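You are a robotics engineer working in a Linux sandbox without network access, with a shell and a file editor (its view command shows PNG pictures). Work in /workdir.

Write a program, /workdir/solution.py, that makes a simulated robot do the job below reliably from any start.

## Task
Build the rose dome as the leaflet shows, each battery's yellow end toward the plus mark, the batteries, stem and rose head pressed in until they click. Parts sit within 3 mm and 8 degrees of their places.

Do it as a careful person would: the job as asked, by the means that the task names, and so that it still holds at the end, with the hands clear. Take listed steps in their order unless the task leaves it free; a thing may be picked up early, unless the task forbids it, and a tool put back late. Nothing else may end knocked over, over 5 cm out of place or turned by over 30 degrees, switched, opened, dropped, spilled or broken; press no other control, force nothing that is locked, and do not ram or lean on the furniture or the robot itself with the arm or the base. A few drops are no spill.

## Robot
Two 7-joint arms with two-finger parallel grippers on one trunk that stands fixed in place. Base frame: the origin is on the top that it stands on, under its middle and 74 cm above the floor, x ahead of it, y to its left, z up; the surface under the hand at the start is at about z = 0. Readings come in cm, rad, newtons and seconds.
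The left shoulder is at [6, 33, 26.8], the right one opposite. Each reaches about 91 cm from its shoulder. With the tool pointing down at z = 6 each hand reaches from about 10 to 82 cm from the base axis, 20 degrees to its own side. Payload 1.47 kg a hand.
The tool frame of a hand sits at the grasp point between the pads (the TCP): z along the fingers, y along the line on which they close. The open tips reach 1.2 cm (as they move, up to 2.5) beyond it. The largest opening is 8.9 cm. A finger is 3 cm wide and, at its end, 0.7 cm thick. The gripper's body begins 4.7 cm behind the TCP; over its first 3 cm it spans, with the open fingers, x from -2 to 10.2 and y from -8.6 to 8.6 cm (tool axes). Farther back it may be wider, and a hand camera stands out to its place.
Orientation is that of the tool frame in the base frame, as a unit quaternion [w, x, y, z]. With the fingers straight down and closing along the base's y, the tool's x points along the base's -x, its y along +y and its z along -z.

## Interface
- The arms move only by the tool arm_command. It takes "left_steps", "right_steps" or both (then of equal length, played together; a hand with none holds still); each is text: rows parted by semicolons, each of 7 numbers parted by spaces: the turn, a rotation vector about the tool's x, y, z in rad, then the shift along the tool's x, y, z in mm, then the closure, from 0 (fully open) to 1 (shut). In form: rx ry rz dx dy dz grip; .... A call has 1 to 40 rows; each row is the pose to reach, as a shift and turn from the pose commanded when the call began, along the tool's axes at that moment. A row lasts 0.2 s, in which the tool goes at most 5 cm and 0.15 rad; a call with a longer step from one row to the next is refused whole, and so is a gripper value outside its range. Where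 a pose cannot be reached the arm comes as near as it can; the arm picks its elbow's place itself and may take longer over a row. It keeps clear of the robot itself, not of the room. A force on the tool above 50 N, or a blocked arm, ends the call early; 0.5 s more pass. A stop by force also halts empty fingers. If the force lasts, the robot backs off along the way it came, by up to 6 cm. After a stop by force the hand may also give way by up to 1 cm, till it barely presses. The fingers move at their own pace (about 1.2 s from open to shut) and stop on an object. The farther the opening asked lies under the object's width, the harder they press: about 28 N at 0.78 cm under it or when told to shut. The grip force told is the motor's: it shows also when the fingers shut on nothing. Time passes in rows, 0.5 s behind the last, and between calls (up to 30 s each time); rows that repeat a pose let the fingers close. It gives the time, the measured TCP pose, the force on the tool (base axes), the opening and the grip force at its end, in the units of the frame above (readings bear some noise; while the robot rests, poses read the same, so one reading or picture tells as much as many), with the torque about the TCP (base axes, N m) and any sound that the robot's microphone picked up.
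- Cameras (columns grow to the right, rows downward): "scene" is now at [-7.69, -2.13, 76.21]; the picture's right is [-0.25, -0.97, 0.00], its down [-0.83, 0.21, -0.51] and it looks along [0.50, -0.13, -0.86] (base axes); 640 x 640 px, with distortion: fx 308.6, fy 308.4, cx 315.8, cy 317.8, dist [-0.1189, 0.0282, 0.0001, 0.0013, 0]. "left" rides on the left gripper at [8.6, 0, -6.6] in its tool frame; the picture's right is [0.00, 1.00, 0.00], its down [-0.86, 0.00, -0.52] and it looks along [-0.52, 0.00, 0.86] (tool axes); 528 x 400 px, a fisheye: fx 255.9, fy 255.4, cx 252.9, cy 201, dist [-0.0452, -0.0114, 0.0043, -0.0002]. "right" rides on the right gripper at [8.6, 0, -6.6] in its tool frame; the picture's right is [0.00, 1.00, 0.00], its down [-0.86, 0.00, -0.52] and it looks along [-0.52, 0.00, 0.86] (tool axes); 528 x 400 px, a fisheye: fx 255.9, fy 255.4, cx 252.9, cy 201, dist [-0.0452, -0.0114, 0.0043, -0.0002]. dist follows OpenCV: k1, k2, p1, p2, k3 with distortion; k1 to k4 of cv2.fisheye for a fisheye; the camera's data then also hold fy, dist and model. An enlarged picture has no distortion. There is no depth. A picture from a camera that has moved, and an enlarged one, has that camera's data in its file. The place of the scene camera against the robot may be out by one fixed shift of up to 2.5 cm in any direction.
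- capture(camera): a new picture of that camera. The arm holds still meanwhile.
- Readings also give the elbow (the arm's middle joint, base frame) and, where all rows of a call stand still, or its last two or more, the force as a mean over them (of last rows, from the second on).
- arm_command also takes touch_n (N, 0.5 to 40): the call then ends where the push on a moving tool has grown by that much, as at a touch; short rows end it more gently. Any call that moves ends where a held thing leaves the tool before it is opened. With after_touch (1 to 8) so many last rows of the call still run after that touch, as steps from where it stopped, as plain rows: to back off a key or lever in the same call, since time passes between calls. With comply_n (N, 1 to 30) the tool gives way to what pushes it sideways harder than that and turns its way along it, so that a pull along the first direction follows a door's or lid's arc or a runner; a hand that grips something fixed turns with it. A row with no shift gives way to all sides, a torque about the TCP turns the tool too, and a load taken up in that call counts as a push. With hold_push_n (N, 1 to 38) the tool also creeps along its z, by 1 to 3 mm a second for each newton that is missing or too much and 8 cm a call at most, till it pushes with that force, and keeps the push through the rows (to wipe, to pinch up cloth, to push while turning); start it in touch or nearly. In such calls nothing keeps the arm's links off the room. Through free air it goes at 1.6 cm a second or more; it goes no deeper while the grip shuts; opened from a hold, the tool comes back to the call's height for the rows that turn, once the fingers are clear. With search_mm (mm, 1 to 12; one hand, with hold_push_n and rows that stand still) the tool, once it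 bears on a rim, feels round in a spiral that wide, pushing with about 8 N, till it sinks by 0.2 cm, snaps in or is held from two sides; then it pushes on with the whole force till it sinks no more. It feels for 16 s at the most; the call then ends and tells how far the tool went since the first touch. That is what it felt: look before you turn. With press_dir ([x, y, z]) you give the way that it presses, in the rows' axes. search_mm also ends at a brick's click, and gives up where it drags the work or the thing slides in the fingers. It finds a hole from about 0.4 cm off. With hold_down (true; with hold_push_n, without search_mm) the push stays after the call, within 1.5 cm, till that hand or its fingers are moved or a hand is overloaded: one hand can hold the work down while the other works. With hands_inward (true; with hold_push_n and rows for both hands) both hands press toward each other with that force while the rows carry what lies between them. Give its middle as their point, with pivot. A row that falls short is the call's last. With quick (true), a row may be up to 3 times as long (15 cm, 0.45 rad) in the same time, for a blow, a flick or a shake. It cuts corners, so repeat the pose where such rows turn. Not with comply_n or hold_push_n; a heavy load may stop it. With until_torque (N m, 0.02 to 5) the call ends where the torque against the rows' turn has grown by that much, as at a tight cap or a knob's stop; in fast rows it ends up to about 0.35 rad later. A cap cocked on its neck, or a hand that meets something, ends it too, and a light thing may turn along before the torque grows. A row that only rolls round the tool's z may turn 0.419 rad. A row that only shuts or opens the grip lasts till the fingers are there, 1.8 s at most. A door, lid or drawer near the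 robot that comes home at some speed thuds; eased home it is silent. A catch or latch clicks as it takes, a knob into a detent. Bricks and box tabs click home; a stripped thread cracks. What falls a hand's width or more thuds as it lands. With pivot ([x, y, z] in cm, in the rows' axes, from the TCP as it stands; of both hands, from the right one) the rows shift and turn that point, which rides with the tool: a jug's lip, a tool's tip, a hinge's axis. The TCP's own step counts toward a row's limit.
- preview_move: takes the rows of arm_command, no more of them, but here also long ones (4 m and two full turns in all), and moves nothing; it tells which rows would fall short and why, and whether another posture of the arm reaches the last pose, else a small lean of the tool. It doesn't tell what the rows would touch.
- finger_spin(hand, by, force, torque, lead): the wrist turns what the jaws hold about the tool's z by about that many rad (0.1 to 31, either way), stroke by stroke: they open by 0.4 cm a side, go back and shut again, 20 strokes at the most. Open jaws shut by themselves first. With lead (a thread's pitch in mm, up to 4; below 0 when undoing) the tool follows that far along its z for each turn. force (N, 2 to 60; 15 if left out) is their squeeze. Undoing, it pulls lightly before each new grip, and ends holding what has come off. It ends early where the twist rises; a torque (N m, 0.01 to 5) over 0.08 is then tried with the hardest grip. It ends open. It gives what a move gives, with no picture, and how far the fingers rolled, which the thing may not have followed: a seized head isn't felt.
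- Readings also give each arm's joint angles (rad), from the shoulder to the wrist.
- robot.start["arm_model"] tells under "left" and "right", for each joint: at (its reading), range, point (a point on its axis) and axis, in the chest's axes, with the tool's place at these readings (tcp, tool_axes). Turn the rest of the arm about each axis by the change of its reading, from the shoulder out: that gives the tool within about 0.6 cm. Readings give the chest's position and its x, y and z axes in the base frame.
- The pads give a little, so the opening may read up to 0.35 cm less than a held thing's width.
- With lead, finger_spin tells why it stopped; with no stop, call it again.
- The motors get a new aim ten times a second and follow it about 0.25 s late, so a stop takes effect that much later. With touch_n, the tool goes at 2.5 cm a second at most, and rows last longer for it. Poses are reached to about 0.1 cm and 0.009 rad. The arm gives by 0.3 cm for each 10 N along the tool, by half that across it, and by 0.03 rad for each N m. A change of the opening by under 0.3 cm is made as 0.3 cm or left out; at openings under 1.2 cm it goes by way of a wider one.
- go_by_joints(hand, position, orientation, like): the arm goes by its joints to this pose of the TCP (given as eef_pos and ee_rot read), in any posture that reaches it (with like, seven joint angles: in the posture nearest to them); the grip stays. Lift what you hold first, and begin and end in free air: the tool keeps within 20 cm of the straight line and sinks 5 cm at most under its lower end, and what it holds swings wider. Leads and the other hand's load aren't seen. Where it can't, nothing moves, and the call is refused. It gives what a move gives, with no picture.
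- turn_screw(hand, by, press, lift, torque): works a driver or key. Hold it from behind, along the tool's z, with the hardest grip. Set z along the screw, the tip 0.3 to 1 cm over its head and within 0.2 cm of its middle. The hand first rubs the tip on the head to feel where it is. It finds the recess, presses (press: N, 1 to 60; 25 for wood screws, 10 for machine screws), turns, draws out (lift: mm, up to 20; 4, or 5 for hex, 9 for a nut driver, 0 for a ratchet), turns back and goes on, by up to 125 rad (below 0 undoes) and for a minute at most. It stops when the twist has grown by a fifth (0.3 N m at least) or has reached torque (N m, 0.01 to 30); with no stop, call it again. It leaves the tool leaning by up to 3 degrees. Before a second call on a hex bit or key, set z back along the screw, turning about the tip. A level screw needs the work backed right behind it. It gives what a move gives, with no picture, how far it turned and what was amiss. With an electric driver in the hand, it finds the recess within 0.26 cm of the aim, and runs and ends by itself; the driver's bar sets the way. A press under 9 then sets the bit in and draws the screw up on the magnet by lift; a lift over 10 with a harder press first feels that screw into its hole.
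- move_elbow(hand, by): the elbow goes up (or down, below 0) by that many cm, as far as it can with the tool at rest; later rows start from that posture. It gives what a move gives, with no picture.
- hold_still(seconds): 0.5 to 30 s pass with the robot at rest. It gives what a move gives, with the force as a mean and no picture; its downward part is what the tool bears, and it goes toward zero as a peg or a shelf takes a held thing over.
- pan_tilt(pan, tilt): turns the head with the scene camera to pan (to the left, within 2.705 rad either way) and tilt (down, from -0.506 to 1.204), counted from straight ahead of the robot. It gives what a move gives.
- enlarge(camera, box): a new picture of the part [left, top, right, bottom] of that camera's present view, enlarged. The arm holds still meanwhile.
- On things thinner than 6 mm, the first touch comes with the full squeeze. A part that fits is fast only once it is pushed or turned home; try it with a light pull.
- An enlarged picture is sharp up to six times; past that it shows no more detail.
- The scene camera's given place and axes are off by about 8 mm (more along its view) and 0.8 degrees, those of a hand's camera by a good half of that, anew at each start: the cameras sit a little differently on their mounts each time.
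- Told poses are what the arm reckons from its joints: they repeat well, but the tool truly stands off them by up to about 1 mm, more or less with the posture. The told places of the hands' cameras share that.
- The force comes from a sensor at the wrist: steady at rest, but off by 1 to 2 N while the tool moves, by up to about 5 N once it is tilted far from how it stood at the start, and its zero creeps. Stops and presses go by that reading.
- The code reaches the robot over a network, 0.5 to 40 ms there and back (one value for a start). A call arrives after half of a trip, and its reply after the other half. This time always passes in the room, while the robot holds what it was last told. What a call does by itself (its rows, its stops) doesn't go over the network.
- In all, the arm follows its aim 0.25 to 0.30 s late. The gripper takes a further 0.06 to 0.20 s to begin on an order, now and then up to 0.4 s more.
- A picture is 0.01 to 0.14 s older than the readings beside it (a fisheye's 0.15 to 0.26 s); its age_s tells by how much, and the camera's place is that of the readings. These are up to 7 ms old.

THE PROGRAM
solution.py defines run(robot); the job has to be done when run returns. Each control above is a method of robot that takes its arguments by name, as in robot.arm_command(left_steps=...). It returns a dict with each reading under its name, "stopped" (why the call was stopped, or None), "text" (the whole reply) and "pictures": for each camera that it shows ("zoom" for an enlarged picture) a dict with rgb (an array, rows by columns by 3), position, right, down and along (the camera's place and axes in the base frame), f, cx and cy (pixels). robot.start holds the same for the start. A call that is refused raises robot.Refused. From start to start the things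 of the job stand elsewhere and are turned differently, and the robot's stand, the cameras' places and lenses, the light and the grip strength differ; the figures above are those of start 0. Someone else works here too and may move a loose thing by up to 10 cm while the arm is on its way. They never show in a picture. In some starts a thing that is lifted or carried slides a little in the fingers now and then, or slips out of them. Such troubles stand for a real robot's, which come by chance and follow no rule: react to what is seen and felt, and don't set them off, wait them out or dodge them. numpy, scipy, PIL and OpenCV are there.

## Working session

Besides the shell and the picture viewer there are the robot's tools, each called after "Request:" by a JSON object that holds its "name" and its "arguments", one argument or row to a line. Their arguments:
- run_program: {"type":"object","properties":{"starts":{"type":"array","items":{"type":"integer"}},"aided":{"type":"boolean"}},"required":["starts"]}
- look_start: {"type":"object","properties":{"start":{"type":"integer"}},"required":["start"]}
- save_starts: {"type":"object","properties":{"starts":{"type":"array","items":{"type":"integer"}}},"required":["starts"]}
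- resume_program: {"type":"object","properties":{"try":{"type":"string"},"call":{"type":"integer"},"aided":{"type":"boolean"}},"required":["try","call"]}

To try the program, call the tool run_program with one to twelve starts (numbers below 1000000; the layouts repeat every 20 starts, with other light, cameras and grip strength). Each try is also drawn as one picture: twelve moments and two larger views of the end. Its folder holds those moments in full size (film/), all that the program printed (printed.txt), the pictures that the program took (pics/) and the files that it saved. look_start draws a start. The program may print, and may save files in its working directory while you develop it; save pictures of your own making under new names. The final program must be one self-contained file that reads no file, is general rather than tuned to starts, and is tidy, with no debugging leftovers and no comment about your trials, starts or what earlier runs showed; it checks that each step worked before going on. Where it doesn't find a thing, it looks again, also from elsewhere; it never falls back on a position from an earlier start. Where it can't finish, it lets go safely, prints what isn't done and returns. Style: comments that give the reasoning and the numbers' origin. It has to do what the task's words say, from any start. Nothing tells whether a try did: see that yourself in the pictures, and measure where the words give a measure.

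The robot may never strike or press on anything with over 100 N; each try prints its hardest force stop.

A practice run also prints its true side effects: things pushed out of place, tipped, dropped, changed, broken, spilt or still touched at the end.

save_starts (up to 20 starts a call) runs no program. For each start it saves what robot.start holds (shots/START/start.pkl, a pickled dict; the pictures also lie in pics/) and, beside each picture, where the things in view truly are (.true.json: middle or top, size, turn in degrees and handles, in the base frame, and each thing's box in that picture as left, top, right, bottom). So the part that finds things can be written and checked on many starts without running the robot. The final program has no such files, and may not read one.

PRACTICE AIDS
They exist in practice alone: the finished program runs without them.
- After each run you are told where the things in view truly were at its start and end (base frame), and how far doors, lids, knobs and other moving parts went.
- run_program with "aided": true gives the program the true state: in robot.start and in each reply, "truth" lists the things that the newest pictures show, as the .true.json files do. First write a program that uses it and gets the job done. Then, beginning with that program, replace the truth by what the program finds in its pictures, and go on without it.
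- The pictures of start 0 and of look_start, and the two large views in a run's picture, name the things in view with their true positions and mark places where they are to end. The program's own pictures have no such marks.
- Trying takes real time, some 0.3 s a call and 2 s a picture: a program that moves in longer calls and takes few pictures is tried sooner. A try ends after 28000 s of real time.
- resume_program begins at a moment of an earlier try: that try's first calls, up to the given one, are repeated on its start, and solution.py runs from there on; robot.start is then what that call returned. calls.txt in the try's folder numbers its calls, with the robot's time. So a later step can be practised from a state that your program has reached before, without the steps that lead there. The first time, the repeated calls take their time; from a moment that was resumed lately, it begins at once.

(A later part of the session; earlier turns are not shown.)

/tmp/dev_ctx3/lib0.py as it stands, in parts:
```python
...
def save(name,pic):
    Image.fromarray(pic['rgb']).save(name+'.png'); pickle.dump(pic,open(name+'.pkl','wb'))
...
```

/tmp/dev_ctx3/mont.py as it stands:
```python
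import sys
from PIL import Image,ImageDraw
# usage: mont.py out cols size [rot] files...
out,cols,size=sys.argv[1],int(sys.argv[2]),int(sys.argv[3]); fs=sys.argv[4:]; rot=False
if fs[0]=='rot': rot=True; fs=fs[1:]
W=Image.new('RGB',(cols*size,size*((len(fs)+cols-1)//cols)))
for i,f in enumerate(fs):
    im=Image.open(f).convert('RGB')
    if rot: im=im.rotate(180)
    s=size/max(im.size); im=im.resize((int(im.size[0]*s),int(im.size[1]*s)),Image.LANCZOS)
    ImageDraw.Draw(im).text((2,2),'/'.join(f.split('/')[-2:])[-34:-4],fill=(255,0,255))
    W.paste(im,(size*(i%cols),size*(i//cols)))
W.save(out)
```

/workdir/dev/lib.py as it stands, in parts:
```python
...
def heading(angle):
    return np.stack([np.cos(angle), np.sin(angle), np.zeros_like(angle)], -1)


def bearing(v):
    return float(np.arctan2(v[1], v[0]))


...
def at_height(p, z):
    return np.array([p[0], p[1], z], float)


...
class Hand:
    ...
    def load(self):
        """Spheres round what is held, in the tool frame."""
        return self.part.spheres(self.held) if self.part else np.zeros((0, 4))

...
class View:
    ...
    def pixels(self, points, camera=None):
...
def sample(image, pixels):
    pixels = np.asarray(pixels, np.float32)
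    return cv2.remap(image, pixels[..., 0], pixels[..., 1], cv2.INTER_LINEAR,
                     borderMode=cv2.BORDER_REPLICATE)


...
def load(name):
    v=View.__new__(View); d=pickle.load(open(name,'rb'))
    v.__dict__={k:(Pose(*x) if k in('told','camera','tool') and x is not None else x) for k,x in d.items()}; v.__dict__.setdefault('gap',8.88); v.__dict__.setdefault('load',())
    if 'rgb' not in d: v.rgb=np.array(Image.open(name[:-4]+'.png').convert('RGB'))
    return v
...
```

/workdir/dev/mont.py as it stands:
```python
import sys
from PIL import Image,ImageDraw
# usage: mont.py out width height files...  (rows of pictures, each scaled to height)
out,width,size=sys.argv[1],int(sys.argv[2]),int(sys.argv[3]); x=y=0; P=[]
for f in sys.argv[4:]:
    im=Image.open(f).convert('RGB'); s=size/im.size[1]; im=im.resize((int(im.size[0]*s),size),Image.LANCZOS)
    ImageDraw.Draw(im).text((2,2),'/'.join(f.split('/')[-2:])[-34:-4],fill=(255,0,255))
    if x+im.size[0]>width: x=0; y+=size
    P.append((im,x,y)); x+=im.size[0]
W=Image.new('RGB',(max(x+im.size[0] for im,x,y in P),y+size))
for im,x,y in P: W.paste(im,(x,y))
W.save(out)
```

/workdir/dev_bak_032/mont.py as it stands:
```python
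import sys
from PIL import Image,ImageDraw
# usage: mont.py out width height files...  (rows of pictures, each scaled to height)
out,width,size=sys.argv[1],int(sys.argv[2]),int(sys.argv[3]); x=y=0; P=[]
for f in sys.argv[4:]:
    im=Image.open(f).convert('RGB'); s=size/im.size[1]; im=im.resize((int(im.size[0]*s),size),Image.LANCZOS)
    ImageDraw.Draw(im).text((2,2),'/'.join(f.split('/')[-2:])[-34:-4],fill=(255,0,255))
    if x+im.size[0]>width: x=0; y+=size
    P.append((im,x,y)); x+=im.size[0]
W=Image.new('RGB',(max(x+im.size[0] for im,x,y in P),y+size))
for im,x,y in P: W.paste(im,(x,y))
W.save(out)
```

View /tmp/a.jpg

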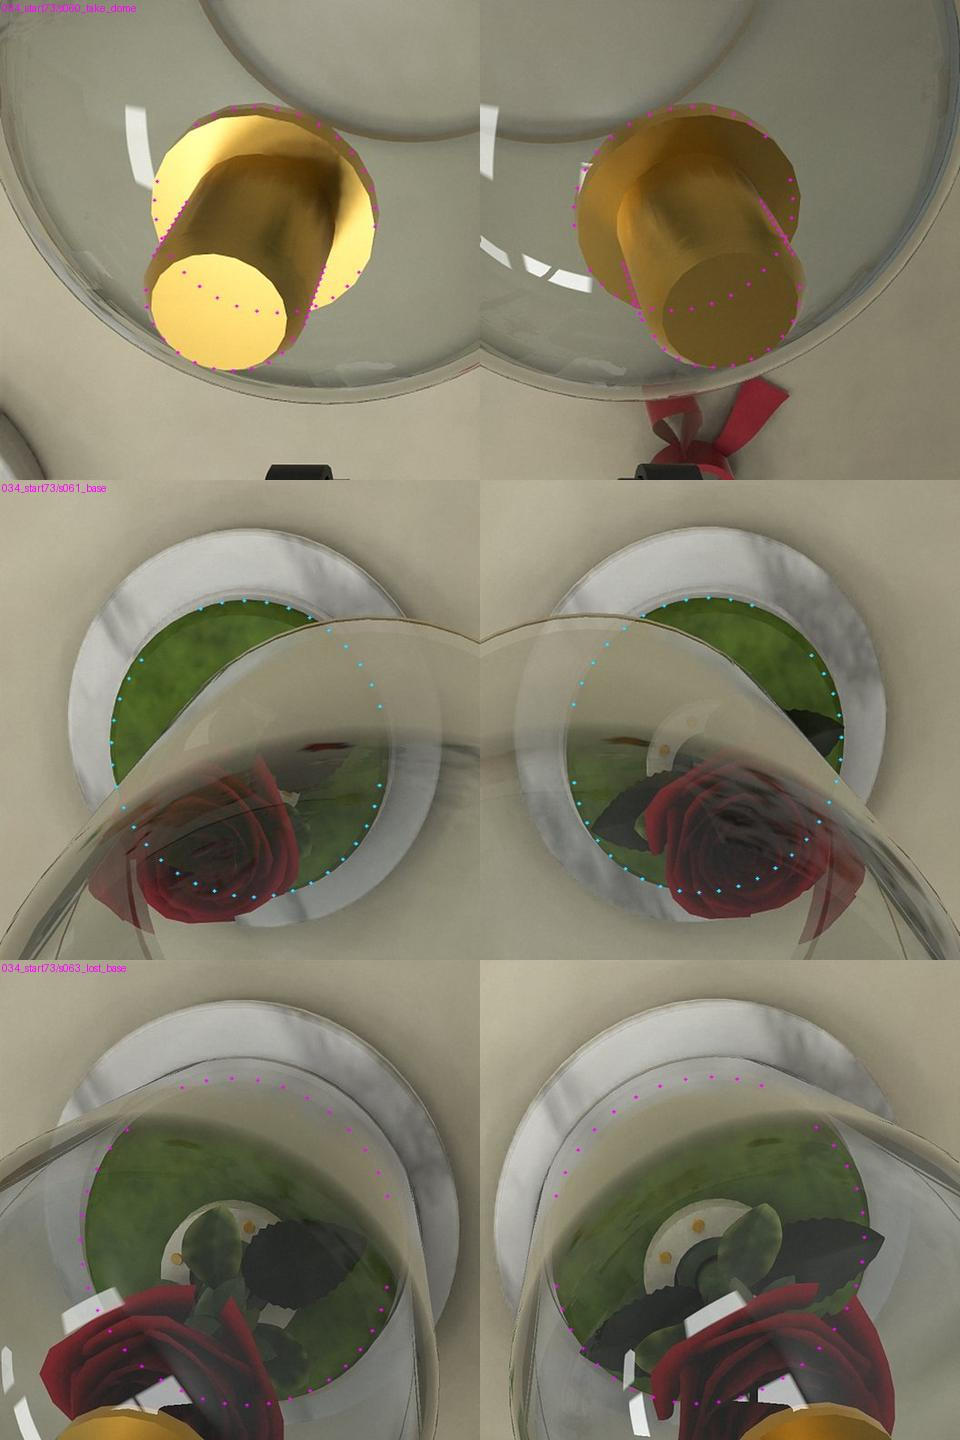

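```bash
cd /workdir && ls runs/034_start68/s0[6-9]* && python3 - <<'E'
from PIL import Image
import glob
fs=['runs/034_start73/v063_lost_base0.png']+[sorted(glob.glob(f'runs/034_start{s}/v*lost_base0.png'))[0] for s in (63,65,67,68,76)]
W=Image.new('RGB',(1500,1000))
for i,f in enumerate(fs):
    im=Image.open(f); print(im.size); W.paste(im.resize((500,500),Image.LANCZOS),(i%3*500,i//3*500))
W.save('/tmp/a.jpg',quality=92)
E
```

```text
runs/034_start68/s060_glance_dome.jpg
runs/034_start68/s061_take_dome.jpg
runs/034_start68/s062_glance_dome.jpg
runs/034_start68/s063_take_dome.jpg
runs/034_start68/s064_base.jpg
runs/034_start68/s065_held_dome.jpg
runs/034_start68/s066_lost_base.jpg
runs/034_start68/s067_find.jpg
runs/034_start68/s068_find.jpg
runs/034_start68/s069_find.jpg
runs/034_start68/s070_lost_base.jpg
runs/034_start68/s071_find.jpg
runs/034_start68/s072_find.jpg
runs/034_start68/s073_find.jpg
runs/034_start68/s074_base.jpg
runs/034_start68/s075_inspect_dome.jpg
runs/034_start68/s076_glance_base.jpg
runs/034_start68/s077_find.jpg
runs/034_start68/s078_find.jpg
runs/034_start68/s079_find.jpg
runs/034_start68/s080_base.jpg
runs/034_start68/s081_inspect_dome.jpg
runs/034_start68/s082_glance_base.jpg
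(528, 528)
(528, 528)
(528, 528)
(528, 528)
(528, 528)
(528, 528)
```

View /tmp/a.jpg

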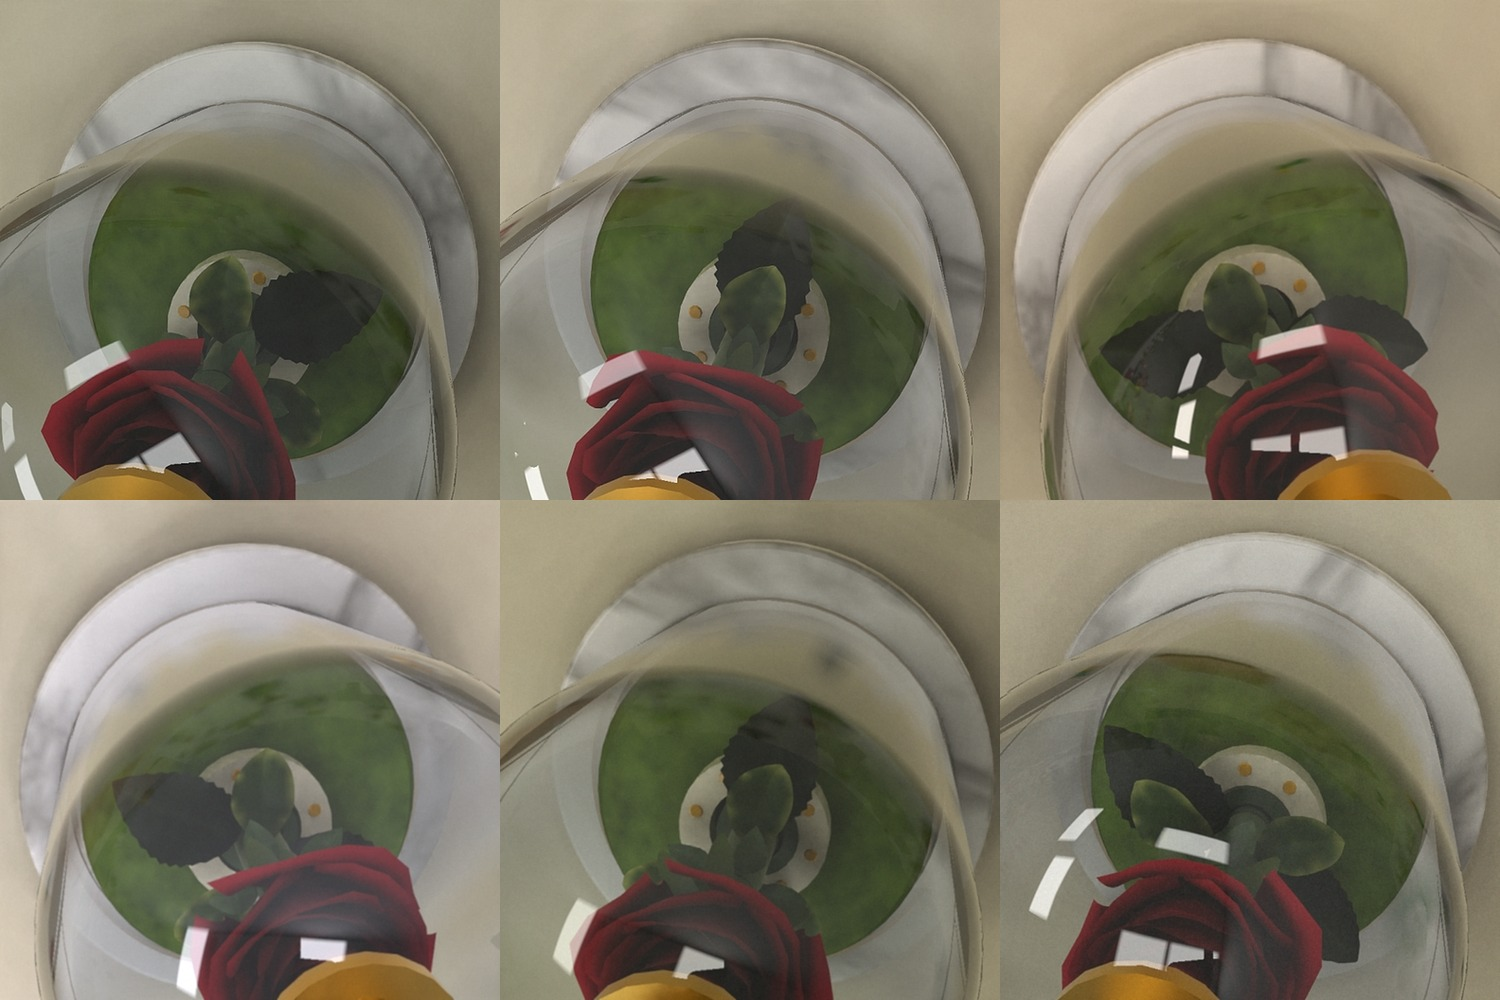

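```bash
cd /workdir && export OMP_NUM_THREADS=1 && cat > /tmp/pl.py <<'E'
import sys,glob; sys.path.insert(0,'dev')
from lib import *
T={73:([36.8,-10.9],[36.8,-11.0]),63:([42.5,1.6],[42.4,1.5]),65:([38.6,-12],[38.7,-12]),67:([35.3,-6.2],[35.2,-6.2]),68:([36.8,5.5],[36.8,5.4]),71:([36.3,-1.9],[36.3,-1.9]),76:([27.2,-2.1],[27.1,-2.2])}
ims=[]
for s in (73,63,68):
    f=sorted(glob.glob(f'runs/034_start{s}/v*lost_base0.pkl'))[0]
    for k in '01':
        v=load(f.replace('base0','base'+k)); c=at_height(T[s][0],1.6); b=bearing(v.camera.p-c)
        a=b+np.linspace(-1.9,1.9,700); r=np.linspace(8.2,5.2,150)
        P=c+r[:,None,None]*heading(a)[None]
        im=sample(v.rgb,v.pixels(P)); 
        for R in (6,7,8): im[int(round((8.2-R)/3*149)),::10]=(255,0,255)
        ims.append(im); print(s,v.camera.p-c)
Image.fromarray(np.vstack(ims)).resize((1050,1350)).save('/tmp/a.jpg',quality=92)
E
python3 /tmp/pl.py
```

```text
73 [ 8.13  4.7  32.05]
73 [ 0.34  9.19 32.14]
63 [ 7.47  5.68 32.37]
63 [-0.53  9.84 32.39]
68 [ 9.59 -0.38 32.68]
68 [ 6.16  7.92 32.63]
```

View /tmp/a.jpg

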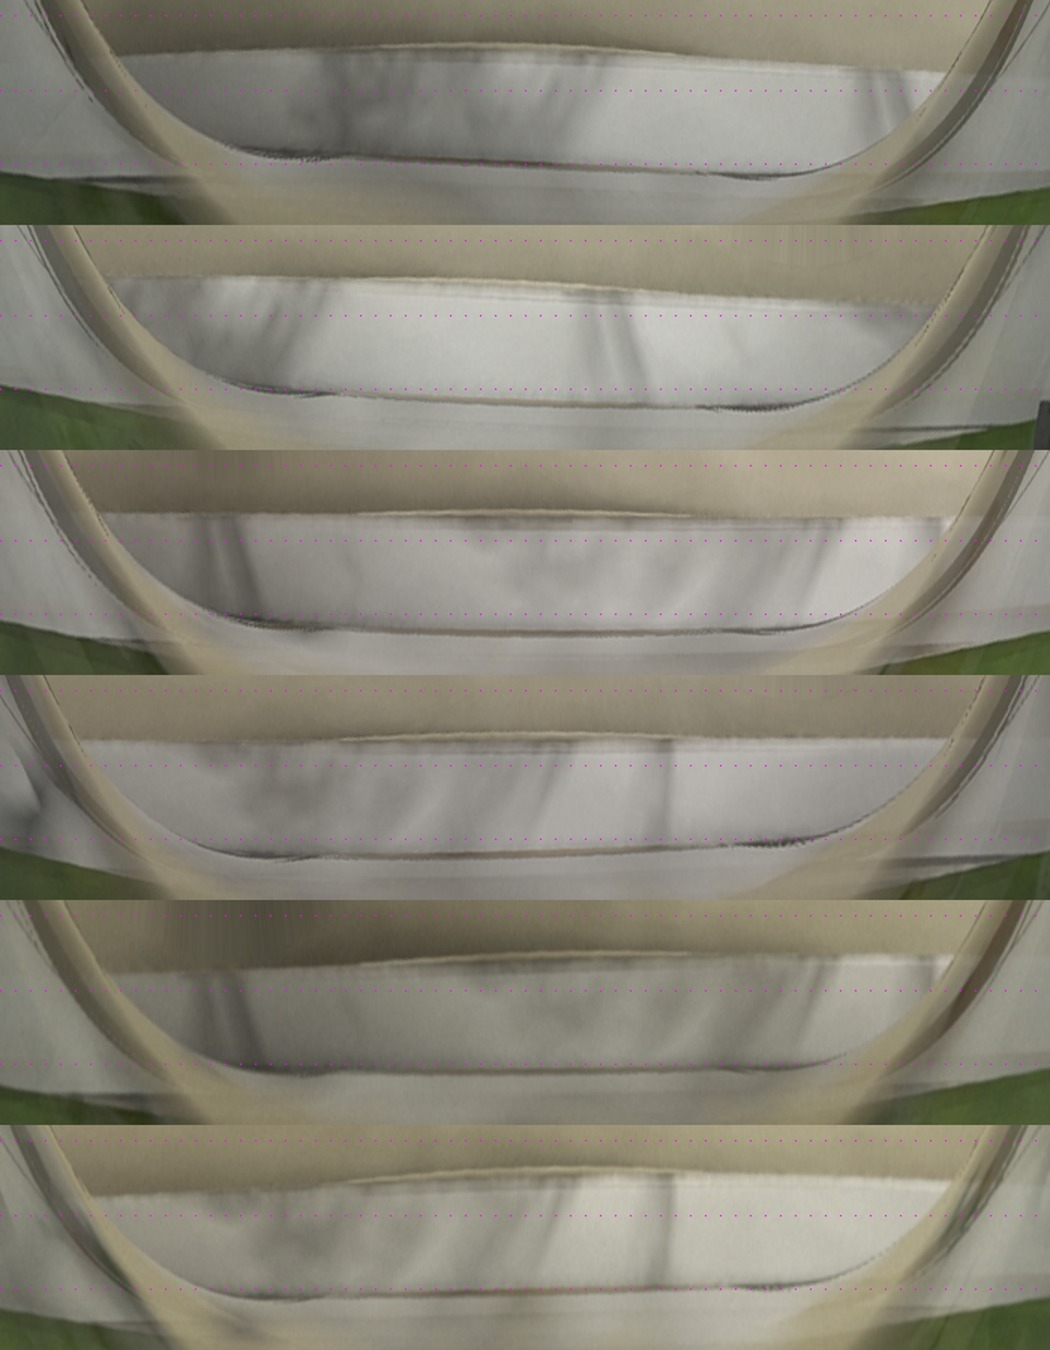

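```bash
cd /workdir && sed -n '/===== battery/,$p' runs/034_start79/log.txt | tail -n +22 | cut -c1-260 | head -60; ls runs/034_start79/s*take*; python3 dev/mont.py /tmp/a.jpg 1500 370 runs/034_start68/s061* runs/034_start79/s01[5-9]*take* runs/034_start79/s02[0-2]*take*
```

```text
inspect [-0.1   0.08 -0.04] turn 0.1 score 0.70
  [010_glance_base cpu 15]
glance base left [35.87 13.31  0.  ] missing []
===== battery 164.7
plan battery 16 [(2.3, 'l', -0.0, 0.7), (2.4, 'l', -0.0, 0.7), (2.4, 'r', -0.0, 0.7)]
  [011_glance_battery cpu 16]
glance battery left [42.53 26.24  0.  ] missing []
plan battery 16 [(2.2, 'l', -0.0, 0.7), (2.4, 'r', -0.0, 0.7), (2.4, 'l', -0.0, 0.7)]
  [012_take_battery cpu 17]
gauge [42.55 26.1  -0.14] moved [ 0.02 -0.14 -0.14] yaw 47.0 tilt 0.0 score 0.80
closed 0.0 22.3 off [-0.04  0.01 -0.05] F [0.  0.  0.5]
TROUBLE battery the fingers closed to 0.0 cm, and not on it
===== battery 182.9
plan battery 16 [(2.4, 'l', -0.0, 0.56), (2.8, 'l', 0.22, 0.6), (3.1, 'r', -0.0, 0.56)]
MOVED battery [42.55 26.1  -0.14] [44.3  16.35  0.  ]
  [013_glance_battery cpu 17]
glance battery left [44.3  16.35  0.  ] missing []
plan battery 4 [(16.3, 'r', 0.6, -0.14), (17.5, 'l', 0.6, -0.14), (17.7, 'r', -0.6, -0.14)]
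  [014_take_battery cpu 19]
gauge [44.08 16.43  0.04] moved [-0.23  0.09  0.04] yaw 132.8 tilt 0.0 score 0.71
TROUBLE battery the fingers met something on their way down
===== battery 211.6
plan battery 0 []
  [015_glance_battery cpu 19]
glance battery left [44.33 16.43  0.  ] missing []
plan battery 8 [(13.9, 'r', 0.42, -0.12), (14.8, 'r', -0.42, -0.12), (15.1, 'l', 0.42, -0.12)]
  [016_take_battery cpu 20]
gauge [44.05 16.48 -0.01] moved [-0.28  0.04 -0.01] yaw 132.7 tilt 0.0 score 0.73
plan battery 0 []
plan battery 0 []
plan battery 0 []
plan battery 0 []
MAKE WAY battery
plan battery 0 []
  [017_glance_battery cpu 21]
glance battery left [44.3  16.48  0.  ] missing []
plan battery 4 [(13.4, 'r', 0.42, -0.13), (13.7, 'r', -0.42, -0.13), (15.8, 'r', -0.6, -0.11)]
  [018_take_battery cpu 22]
gauge [44.07 16.47 -0.01] moved [-0.23 -0.01 -0.01] yaw 132.7 tilt 0.0 score 0.75
plan battery 0 []
plan battery 0 []
  [019_glance_battery cpu 23]
glance battery left [44.32 16.47  0.  ] missing []
plan battery 8 [(12.3, 'r', 0.42, 0.02), (13.1, 'r', -0.42, 0.02), (13.3, 'l', 0.42, 0.02)]
  [020_take_battery cpu 24]
gauge [44.02 16.54 -0.06] moved [-0.3   0.07 -0.06] yaw 132.8 tilt 0.0 score 0.70
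plan battery 0 []
TROUBLE battery no hand has room to take it and build it in
===== battery 310.6
plan battery 0 []
  [021_glance_battery cpu 25]
glance battery left [44.27 16.54  0.  ] missing []
plan battery 8 [(12.2, 'r', 0.42, 0.02), (13.1, 'r', -0.42, 0.02), (13.3, 'l', 0.42, 0.02)]
  [022_take_battery cpu 26]
gauge [44.08 16.48  0.01] moved [-0.19 -0.06  0.01] yaw 132.7 tilt 0.0 score 0.72
plan battery 4 [(13.3, 'r', 0.42, -0.12), (14.4, 'r', -0.42, -0.12), (15.4, 'l', 0.42, -0.12)]
  [023_take_battery cpu 27]
gauge [44.05 16.47 -0.01] moved [-0.03 -0.01 -0.02] yaw 132.7 tilt 0.0 score 0.72
TROUBLE battery the fingers met something on their way down
===== battery 360.9
runs/034_start79/s006_take_battery.jpg
runs/034_start79/s012_take_battery.jpg
runs/034_start79/s014_take_battery.jpg
runs/034_start79/s016_take_battery.jpg
runs/034_start79/s018_take_battery.jpg
runs/034_start79/s020_take_battery.jpg
runs/034_start79/s022_take_battery.jpg
runs/034_start79/s023_take_battery.jpg
runs/034_start79/s025_take_battery.jpg
runs/034_start79/s027_take_battery.jpg
runs/034_start79/s029_take_battery.jpg
```

View /tmp/a.jpg

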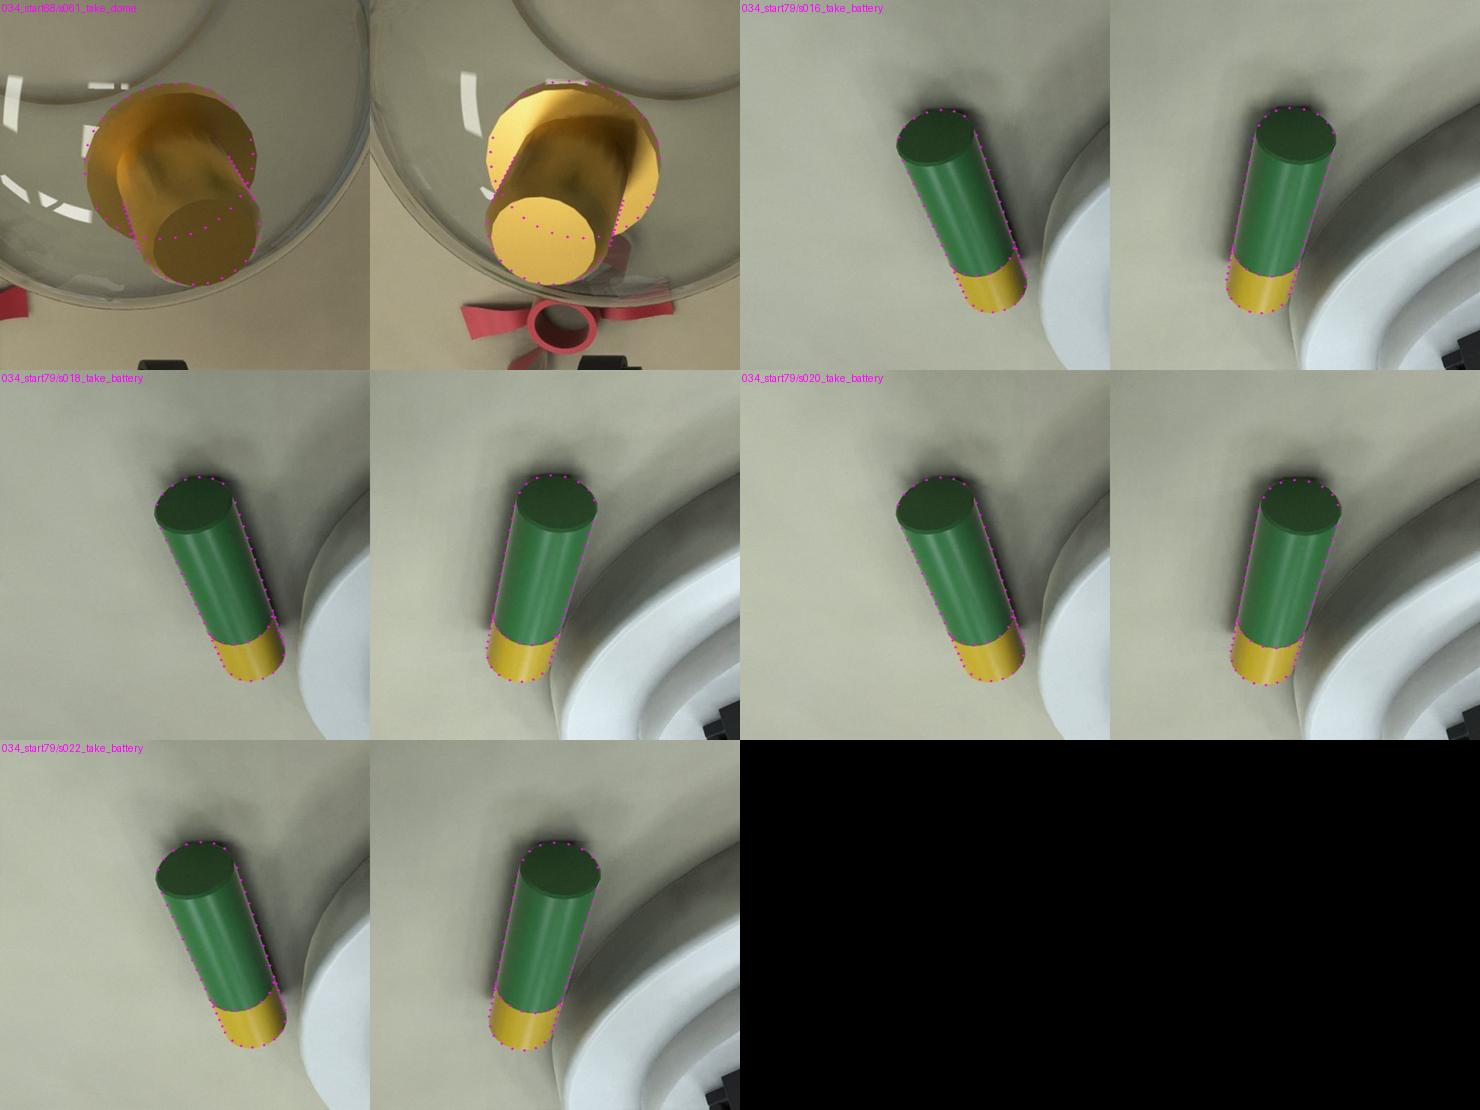

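```bash
cd /workdir && grep -H -E '^(SLIP|MOVED)' runs/0[23][0-9]_*/log.txt | cut -c6-150; echo; python3 dev/sum.py runs/034* | grep -v -E '^(dome|battery)' | cut -c1-230
```

```text
031_start3/log.txt:MOVED stem [10.87 16.38  1.2 ] [10.07 14.58  1.2 ]
031_start5/log.txt:MOVED battery [11.64 -0.72 -0.15] [19.14 -6.72  0.  ]
031_start5/log.txt:MOVED stem [29.7  27.55  1.2 ] [30.7  29.15  1.2 ]
031_start8/log.txt:MOVED stem [51.64 33.79  1.2 ] [49.44 31.79  1.2 ]
032_start3/log.txt:MOVED light ring [64.44 31.68 -0.08] [72.64 35.48  0.  ]
032_start5/log.txt:MOVED battery [40.71  4.29 -0.08] [32.21  6.04  0.  ]
032_start7/log.txt:MOVED battery [61.92 25.25 -0.07] [68.92 24.75  0.  ]
032_start8/log.txt:MOVED light ring [30.97 31.78 -0.14] [23.97 33.78  0.  ]
033_start40/log.txt:MOVED battery [ 9.6   3.39 -0.05] [12.6  12.14  0.  ]
033_start42/log.txt:MOVED base [21.47 -0.86  0.  ] [22.13 -2.51  0.  ]
033_start42/log.txt:MOVED moss cover [44.11 -7.2   0.  ] [44.11 -5.6   0.  ]
033_start42/log.txt:MOVED battery [25.06 47.47 -0.07] [31.31 54.97  0.  ]
033_start44/log.txt:MOVED light ring [ 38.24 -26.23   0.  ] [ 36.64 -25.83   0.  ]
033_start46/log.txt:MOVED rest [24.5 10.3  0. ] [23.31  8.46 -0.  ]
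033_start46/log.txt:MOVED leaf trio [44.26 13.12  0.  ] [43.01 11.62  0.  ]
033_start46/log.txt:MOVED base [ 28.38 -10.33   0.  ] [31.35 -3.73  0.  ]
033_start46/log.txt:MOVED battery [19.3 19.1  0. ] [31.3   7.35  0.  ]
033_start46/log.txt:SLIP leaf trio [25.09 -6.43 14.49] 3.28 1.2 stopped in row 3 (right hand): the held thing left the tool; the commanded pose i
033_start49/log.txt:MOVED rest [28.2  11.58  0.  ] [28.56  9.93  0.  ]
033_start49/log.txt:MOVED rest [28.56  9.93  0.  ] [28.51  8.07 -0.  ]
033_start49/log.txt:MOVED sepal star [9.3  8.89 0.  ] [9.9  6.89 0.  ]
033_start49/log.txt:SLIP leaf pair [25.6  20.95 14.73] 0.0 22.7 stopped (right hand): the held thing left the tool; the commanded pose is now the
033_start50/log.txt:MOVED stem [31.98 29.04  1.2 ] [32.58 30.64  1.2 ]
033_start50/log.txt:MOVED stem [32.78 31.04  1.2 ] [34.38 32.24  1.2 ]
034_start65/log.txt:MOVED moss cover [ 20.05 -19.74  -0.14] [ 18.05 -25.74   0.  ]
034_start76/log.txt:SLIP dome [ 42.76 -35.8    6.07] 0.0 16.1 stopped in row 7 (right hand): the held thing left the tool; the commanded pose is 
034_start79/log.txt:MOVED battery [42.55 26.1  -0.14] [44.3  16.35  0.  ]

## 034_start63
 tips right 1.0 free [-0.014, -0.072, 0.047] [-0.46  0.04 -0.42] tips left 1.0 free [0.008, -0.012, -0.016] [ 0.12  0.42 -0.23]
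cover: g.74 c2.49 b.82z.02 h[-.03 -.06 .01].85 v-.08 i[.02 -.01 -.08]t0.0 .73 L
ring: g.99 c4.25 b.71z-.02 h[-.08 -.04 -.01].66 v-.16 i[.1 -.06 .01]t0.1 .99 L
stem: g.97 c0.55 b.59z-.03 h[-.1 .02 -.].93 v1.25 S[-.46 -.1 .16] v.16 p11.2 *snap p12.5 i[-.14 -.06 -.09]t0.0 .48 L
pair: g.64 c2.05 b.53z-.01 h[-.05 .05 .01].65 v-.02 i[-.03 -.03 -.05]t0.6 .62 R
trio: g.71 c4.93 b.40z-. h[-.11 .09 .01].68 v3.8 S[-.17 -.07 2.93] v2.93 v2.94 S[-.19 .26 2.38] v2.39 v2.39 S[-.14 .31 1.89] v1.89 v1.85 S[-.05 .26 -.35] v-.34 i[. .16 -.02]t2.0 .72 L
star: g.59 c3.43 b.40z-.01 h[-.03 .15 .].53 v1.87 S[-.09 -.17 -.16] v-.15 i[-.08 -.11 -.05]t1.6 .55 L
head: g.98 g.97 c5.48 b.59z-.01 h[.13 -.05 -.12].00 *snap v.01 i[.22 -.03 .16]t0.0 .00 L
## 034_start65
 tips right 1.0 free [-0.019, -0.029, 0.019] [-0.13  0.53 -0.46] tips left 1.0 free [-0.018, 0.023, -0.016] [ 0.18 -0.11 -0.9 ]
cover: g.64 c0.0 <TROUBLE moss cover the fingers closed to 0.0 cm, and not on it>
cover: <MOVED moss cover [ 20.05 -19.74 -0.14] [ 18.05 -25.74 0. ]> g.83 c2.43 b.38z.03 h[-.04 .05 .].76 v1.52 v1.52 S[-.13 -.19 -.1] v-.07 i[-.07 -.13 -.1]t0.0 .88 R
ring: g.00 c4.56 b.63z-.02 h[.01 -.03 -.02].62 v-.14 i[.08 -.02 -.02]t0.1 .00 R
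stem: g.97 c0.61 b.55z-.05 h[-.12 .02 .].89 v.13 p12.7 *snap p15.6 i[.01 -.02 .04]t0.0 .79 L
pair: g.63 c2.09 b.49z.01 h[.08 -.01 .01].55 v-.03 i[-.02 -.02 -.06]t0.8 .58 R
trio: g.68 <TROUBLE leaf trio the fingers met something on their way down>
trio: g.66 c4.83 b.49z.01 h[.06 .14 .01].63 v-.04 i[.03 -.04 -.]t0.9 .65 L
star: g.61 c3.46 b.55z-.01 h[-.07 .1 .01].54 v-.11 i[.06 -.02 -.08]t0.1 .58 R
head: g.95 c5.02 b.41z. h[.04 -.12 -.07].84 v.34 p43.3 b.45z-. h[-.02 .11 -.06].98 v.29 p4.2 b.46z-. h[-. .14 -.08].00 v.11 p24.8 *snap p31. i[.55 .23 .37]t0.0 .00 R
## 034_start67
 tips right 1.0 free [0.027, -0.055, 0.038] [-0.03  0.3   0.65] tips left 1.0 free [0.017, 0.036, 0.003] [ 0.52 -0.25 -0.62]
cover: g.77 c2.43 b.40z-. h[-.06 -.05 .01].90 v1.78 v1.78 S[-.38 .05 -.1] v-.1 i[-.27 .04 -.09]t0.0 .79 L
ring: g.99 c4.24 b.64z-.02 h[.01 -.07 -.].61 v-.05 i[.01 -.05 .02]t0.1 .00 R
stem: g.97 c0.59 b.50z-.02 h[-.16 -.07 .].84 v.11 p14.4 *snap p18.3 i[. . -.01]t0.0 .89 L
pair: g.50 c1.35 b.65z. h[.07 .09 .].55 v5.54 S[-.05 -.42 -.] v-. i[-.04 -.23 .01]t1.6 .58 R
trio: g.68 c4.81 b.38z-. h[.36 -. .06].59 v-.12 i[.07 .04 -.02]t0.2 .67 R
star: g.54 c3.43 b.49z-.01 h[.04 .01 .01].57 v1.86 S[-.06 .15 -.18] v-.17 i[-.02 .18 -.13]t0.3 .54 R
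head: g.82 c5.05 b.35z-. h[.23 .11 -.03].00 *snap v.02 i[.68 .55 .78]t0.0 .00 R
## 034_start68
 tips right 1.0 free [-0.078, -0.014, -0.018] [-0.32 -0.02 -0.66] tips left 1.0 free [-0.016, -0.006, -0.002] [ 0.08  0.33 -0.1 ]
cover: g.79 c2.48 b.76z.01 h[-.06 .04 -.02].94 v.53 v-.12 i[.01 -.01 -.05]t0.0 .81 L
ring: g.99 c4.56 b.66z-.02 h[-.05 .05 -.02].63 v-.07 i[-.03 .08 .01]t0.3 .96 R
stem: g.96 c0.6 b.59z-.03 h[-.09 . -.].89 v1.35 S[-.13 -.04 .03] v.03 p12.8 *snap p14.2 i[-.12 -.06 .]t0.0 .89 L
pair: g.66 c2.11 b.68z-. h[-.05 .01 .].56 v-.03 i[.01 .01 -.02]t0.2 .63 L
trio: g.70 c4.75 b.45z-. h[.08 -.07 .01].62 v2.86 v1.66 v.49 v-.07 i[-.1 -.11 -.03]t2.1 .63 L
star: g.54 c3.44 b.39z. h[.01 .03 .01].50 v-.08 i[.01 .05 -.08]t1.1 .56 R
head: g.95 g.95 c5.04 b.42z-. h[.18 .16 -.08].00 v.1 p3.7 *snap p6.5 i[-.73 .29 .59]t0.0 .00 R
## 034_start71
 tips right 1.0 free [-0.044, -0.053, 0.04] [-0.33 -0.22  0.1 ] tips left 1.0 free [-0.035, -0.017, 0.008] [-0.21  0.03  0.33]
cover: g.88 c2.38 b.34z.01 h[-.07 -. .01].76 v1.81 v1.58 v.79 v.74 S[-.32 .18 -.12] v-.09 i[-.24 .09 -.06]t0.0 .92 L
ring: g.00 c4.56 b.68z-.01 h[-.03 -.07 -.01].65 v-.06 i[.04 -.02 -.01]t0.1 .00 R
stem: g.93 c0.59 b.58z-.05 h[-.13 .03 -.].89 v.16 p14.7 *snap p16.2 i[-.03 .02 .01]t0.0 .89 L
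pair: g.65 c2.07 b.60z-. h[-.14 .04 -.01].64 v1.06 v-.05 i[-. .03 -.05]t0.1 .64 L
trio: g.69 c4.84 b.39z-. h[-.19 -.08 .01].64 v-.03 i[.03 .04 .]t1.0 .62 R
star: g.60 c3.43 b.57z. h[-.06 -.1 .].64 v-.06 i[.03 .03 -.1]t0.4 .61 R
head: g.00 c5.07 b.52z. h[.09 -.13 -.11].94 v.14 p29.9 *snap p36.2 i[.09 -.03 .07]t0.0 .00 L
## 034_start73
 tips right 1.0 free [-0.012, -0.049, 0.022] [-0.02  0.31  0.08] tips left 1.0 free [0.039, 0.036, -0.03] [0.3  0.33 0.12]
cover: g.79 c2.48 b.85z-.04 h[-.05 .05 -.].82 v-.07 i[-.01 -.02 -.09]t0.0 .86 L
ring: g.99 c4.23 b.65z-.04 h[.02 .06 -.].61 v-.11 i[-.06 -.01 -.04]t0.1 .00 L
stem: g.94 c0.59 b.54z-.06 h[-.03 .04 .].89 v.18 p23.3 *snap p26.8 i[-. .01 .]t0.0 .89 L
pair: g.65 c2.13 b.36z.01 h[-.04 -.12 -.].61 v-.06 i[-.02 -.08 -.06]t0.8 .67 R
trio: g.70 c4.83 b.36z-. h[.12 -.18 .02].66 v-. i[-.01 -.05 -.02]t1.2 .67 R
star: g.61 c3.43 b.42z-. h[.07 . .].56 v.11 i[-.15 .05 -.13]t3.2 .58 L
head: g.98 c5.0 b.57z-.01 h[.14 .06 -.21].00 *snap v-.02 i[.31 .14 .24]t0.0 .00 L
## 034_start76
 tips right 1.0 free [-0.018, -0.052, 0.025] [-0.29  0.04  0.48] tips left 1.0 free [-0.037, 0.003, -0.002] [0.16 0.07 0.41]
cover: g.92 c2.36 b.67z-.01 h[-.01 -.08 -.].84 v1.57 v-.02 i[-.06 .02 -.08]t0.0 .90 L
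ring: g.00 c4.25 b.66z-.03 h[.01 .01 .].64 v1.13 S[-.33 .09 -.25] v-.23 i[-.3 .11 -.01]t0.2 .00 L
stem: g.97 c0.56 b.54z-.04 h[-.15 .07 -.].79 v1.29 S[-.31 .06 .11] v.11 p15.7 *snap p19.9 i[-.22 -.04 .01]t0.0 .88 L
pair: g.60 c2.08 b.55z-. h[-.06 -.08 .].59 v. i[-.06 .1 -.02]t1.1 .64 L
trio: g.69 c4.87 b.39z-. h[. -.07 .01].72 v-.08 i[-.06 .01 -.03]t1.4 .68 L
star: g.61 c3.44 b.40z. h[-.05 -.03 -.].54 v-.07 i[.02 .03 -.14]t1.2 .58 L
head: g.00 c5.42 b.42z-. h[.04 .03 -.14].00 v.16 p4.4 *snap p8.9 i[.29 -.35 .17]t0.0 .00 L
## 034_start79
 tips right 1.0 free [0.009, -0.008, 0.008] [-0.   -0.38 -0.26] tips left 1.0 free [-0.0, 0.019, -0.032] [ 0.25 -0.23 -0.7 ]
```

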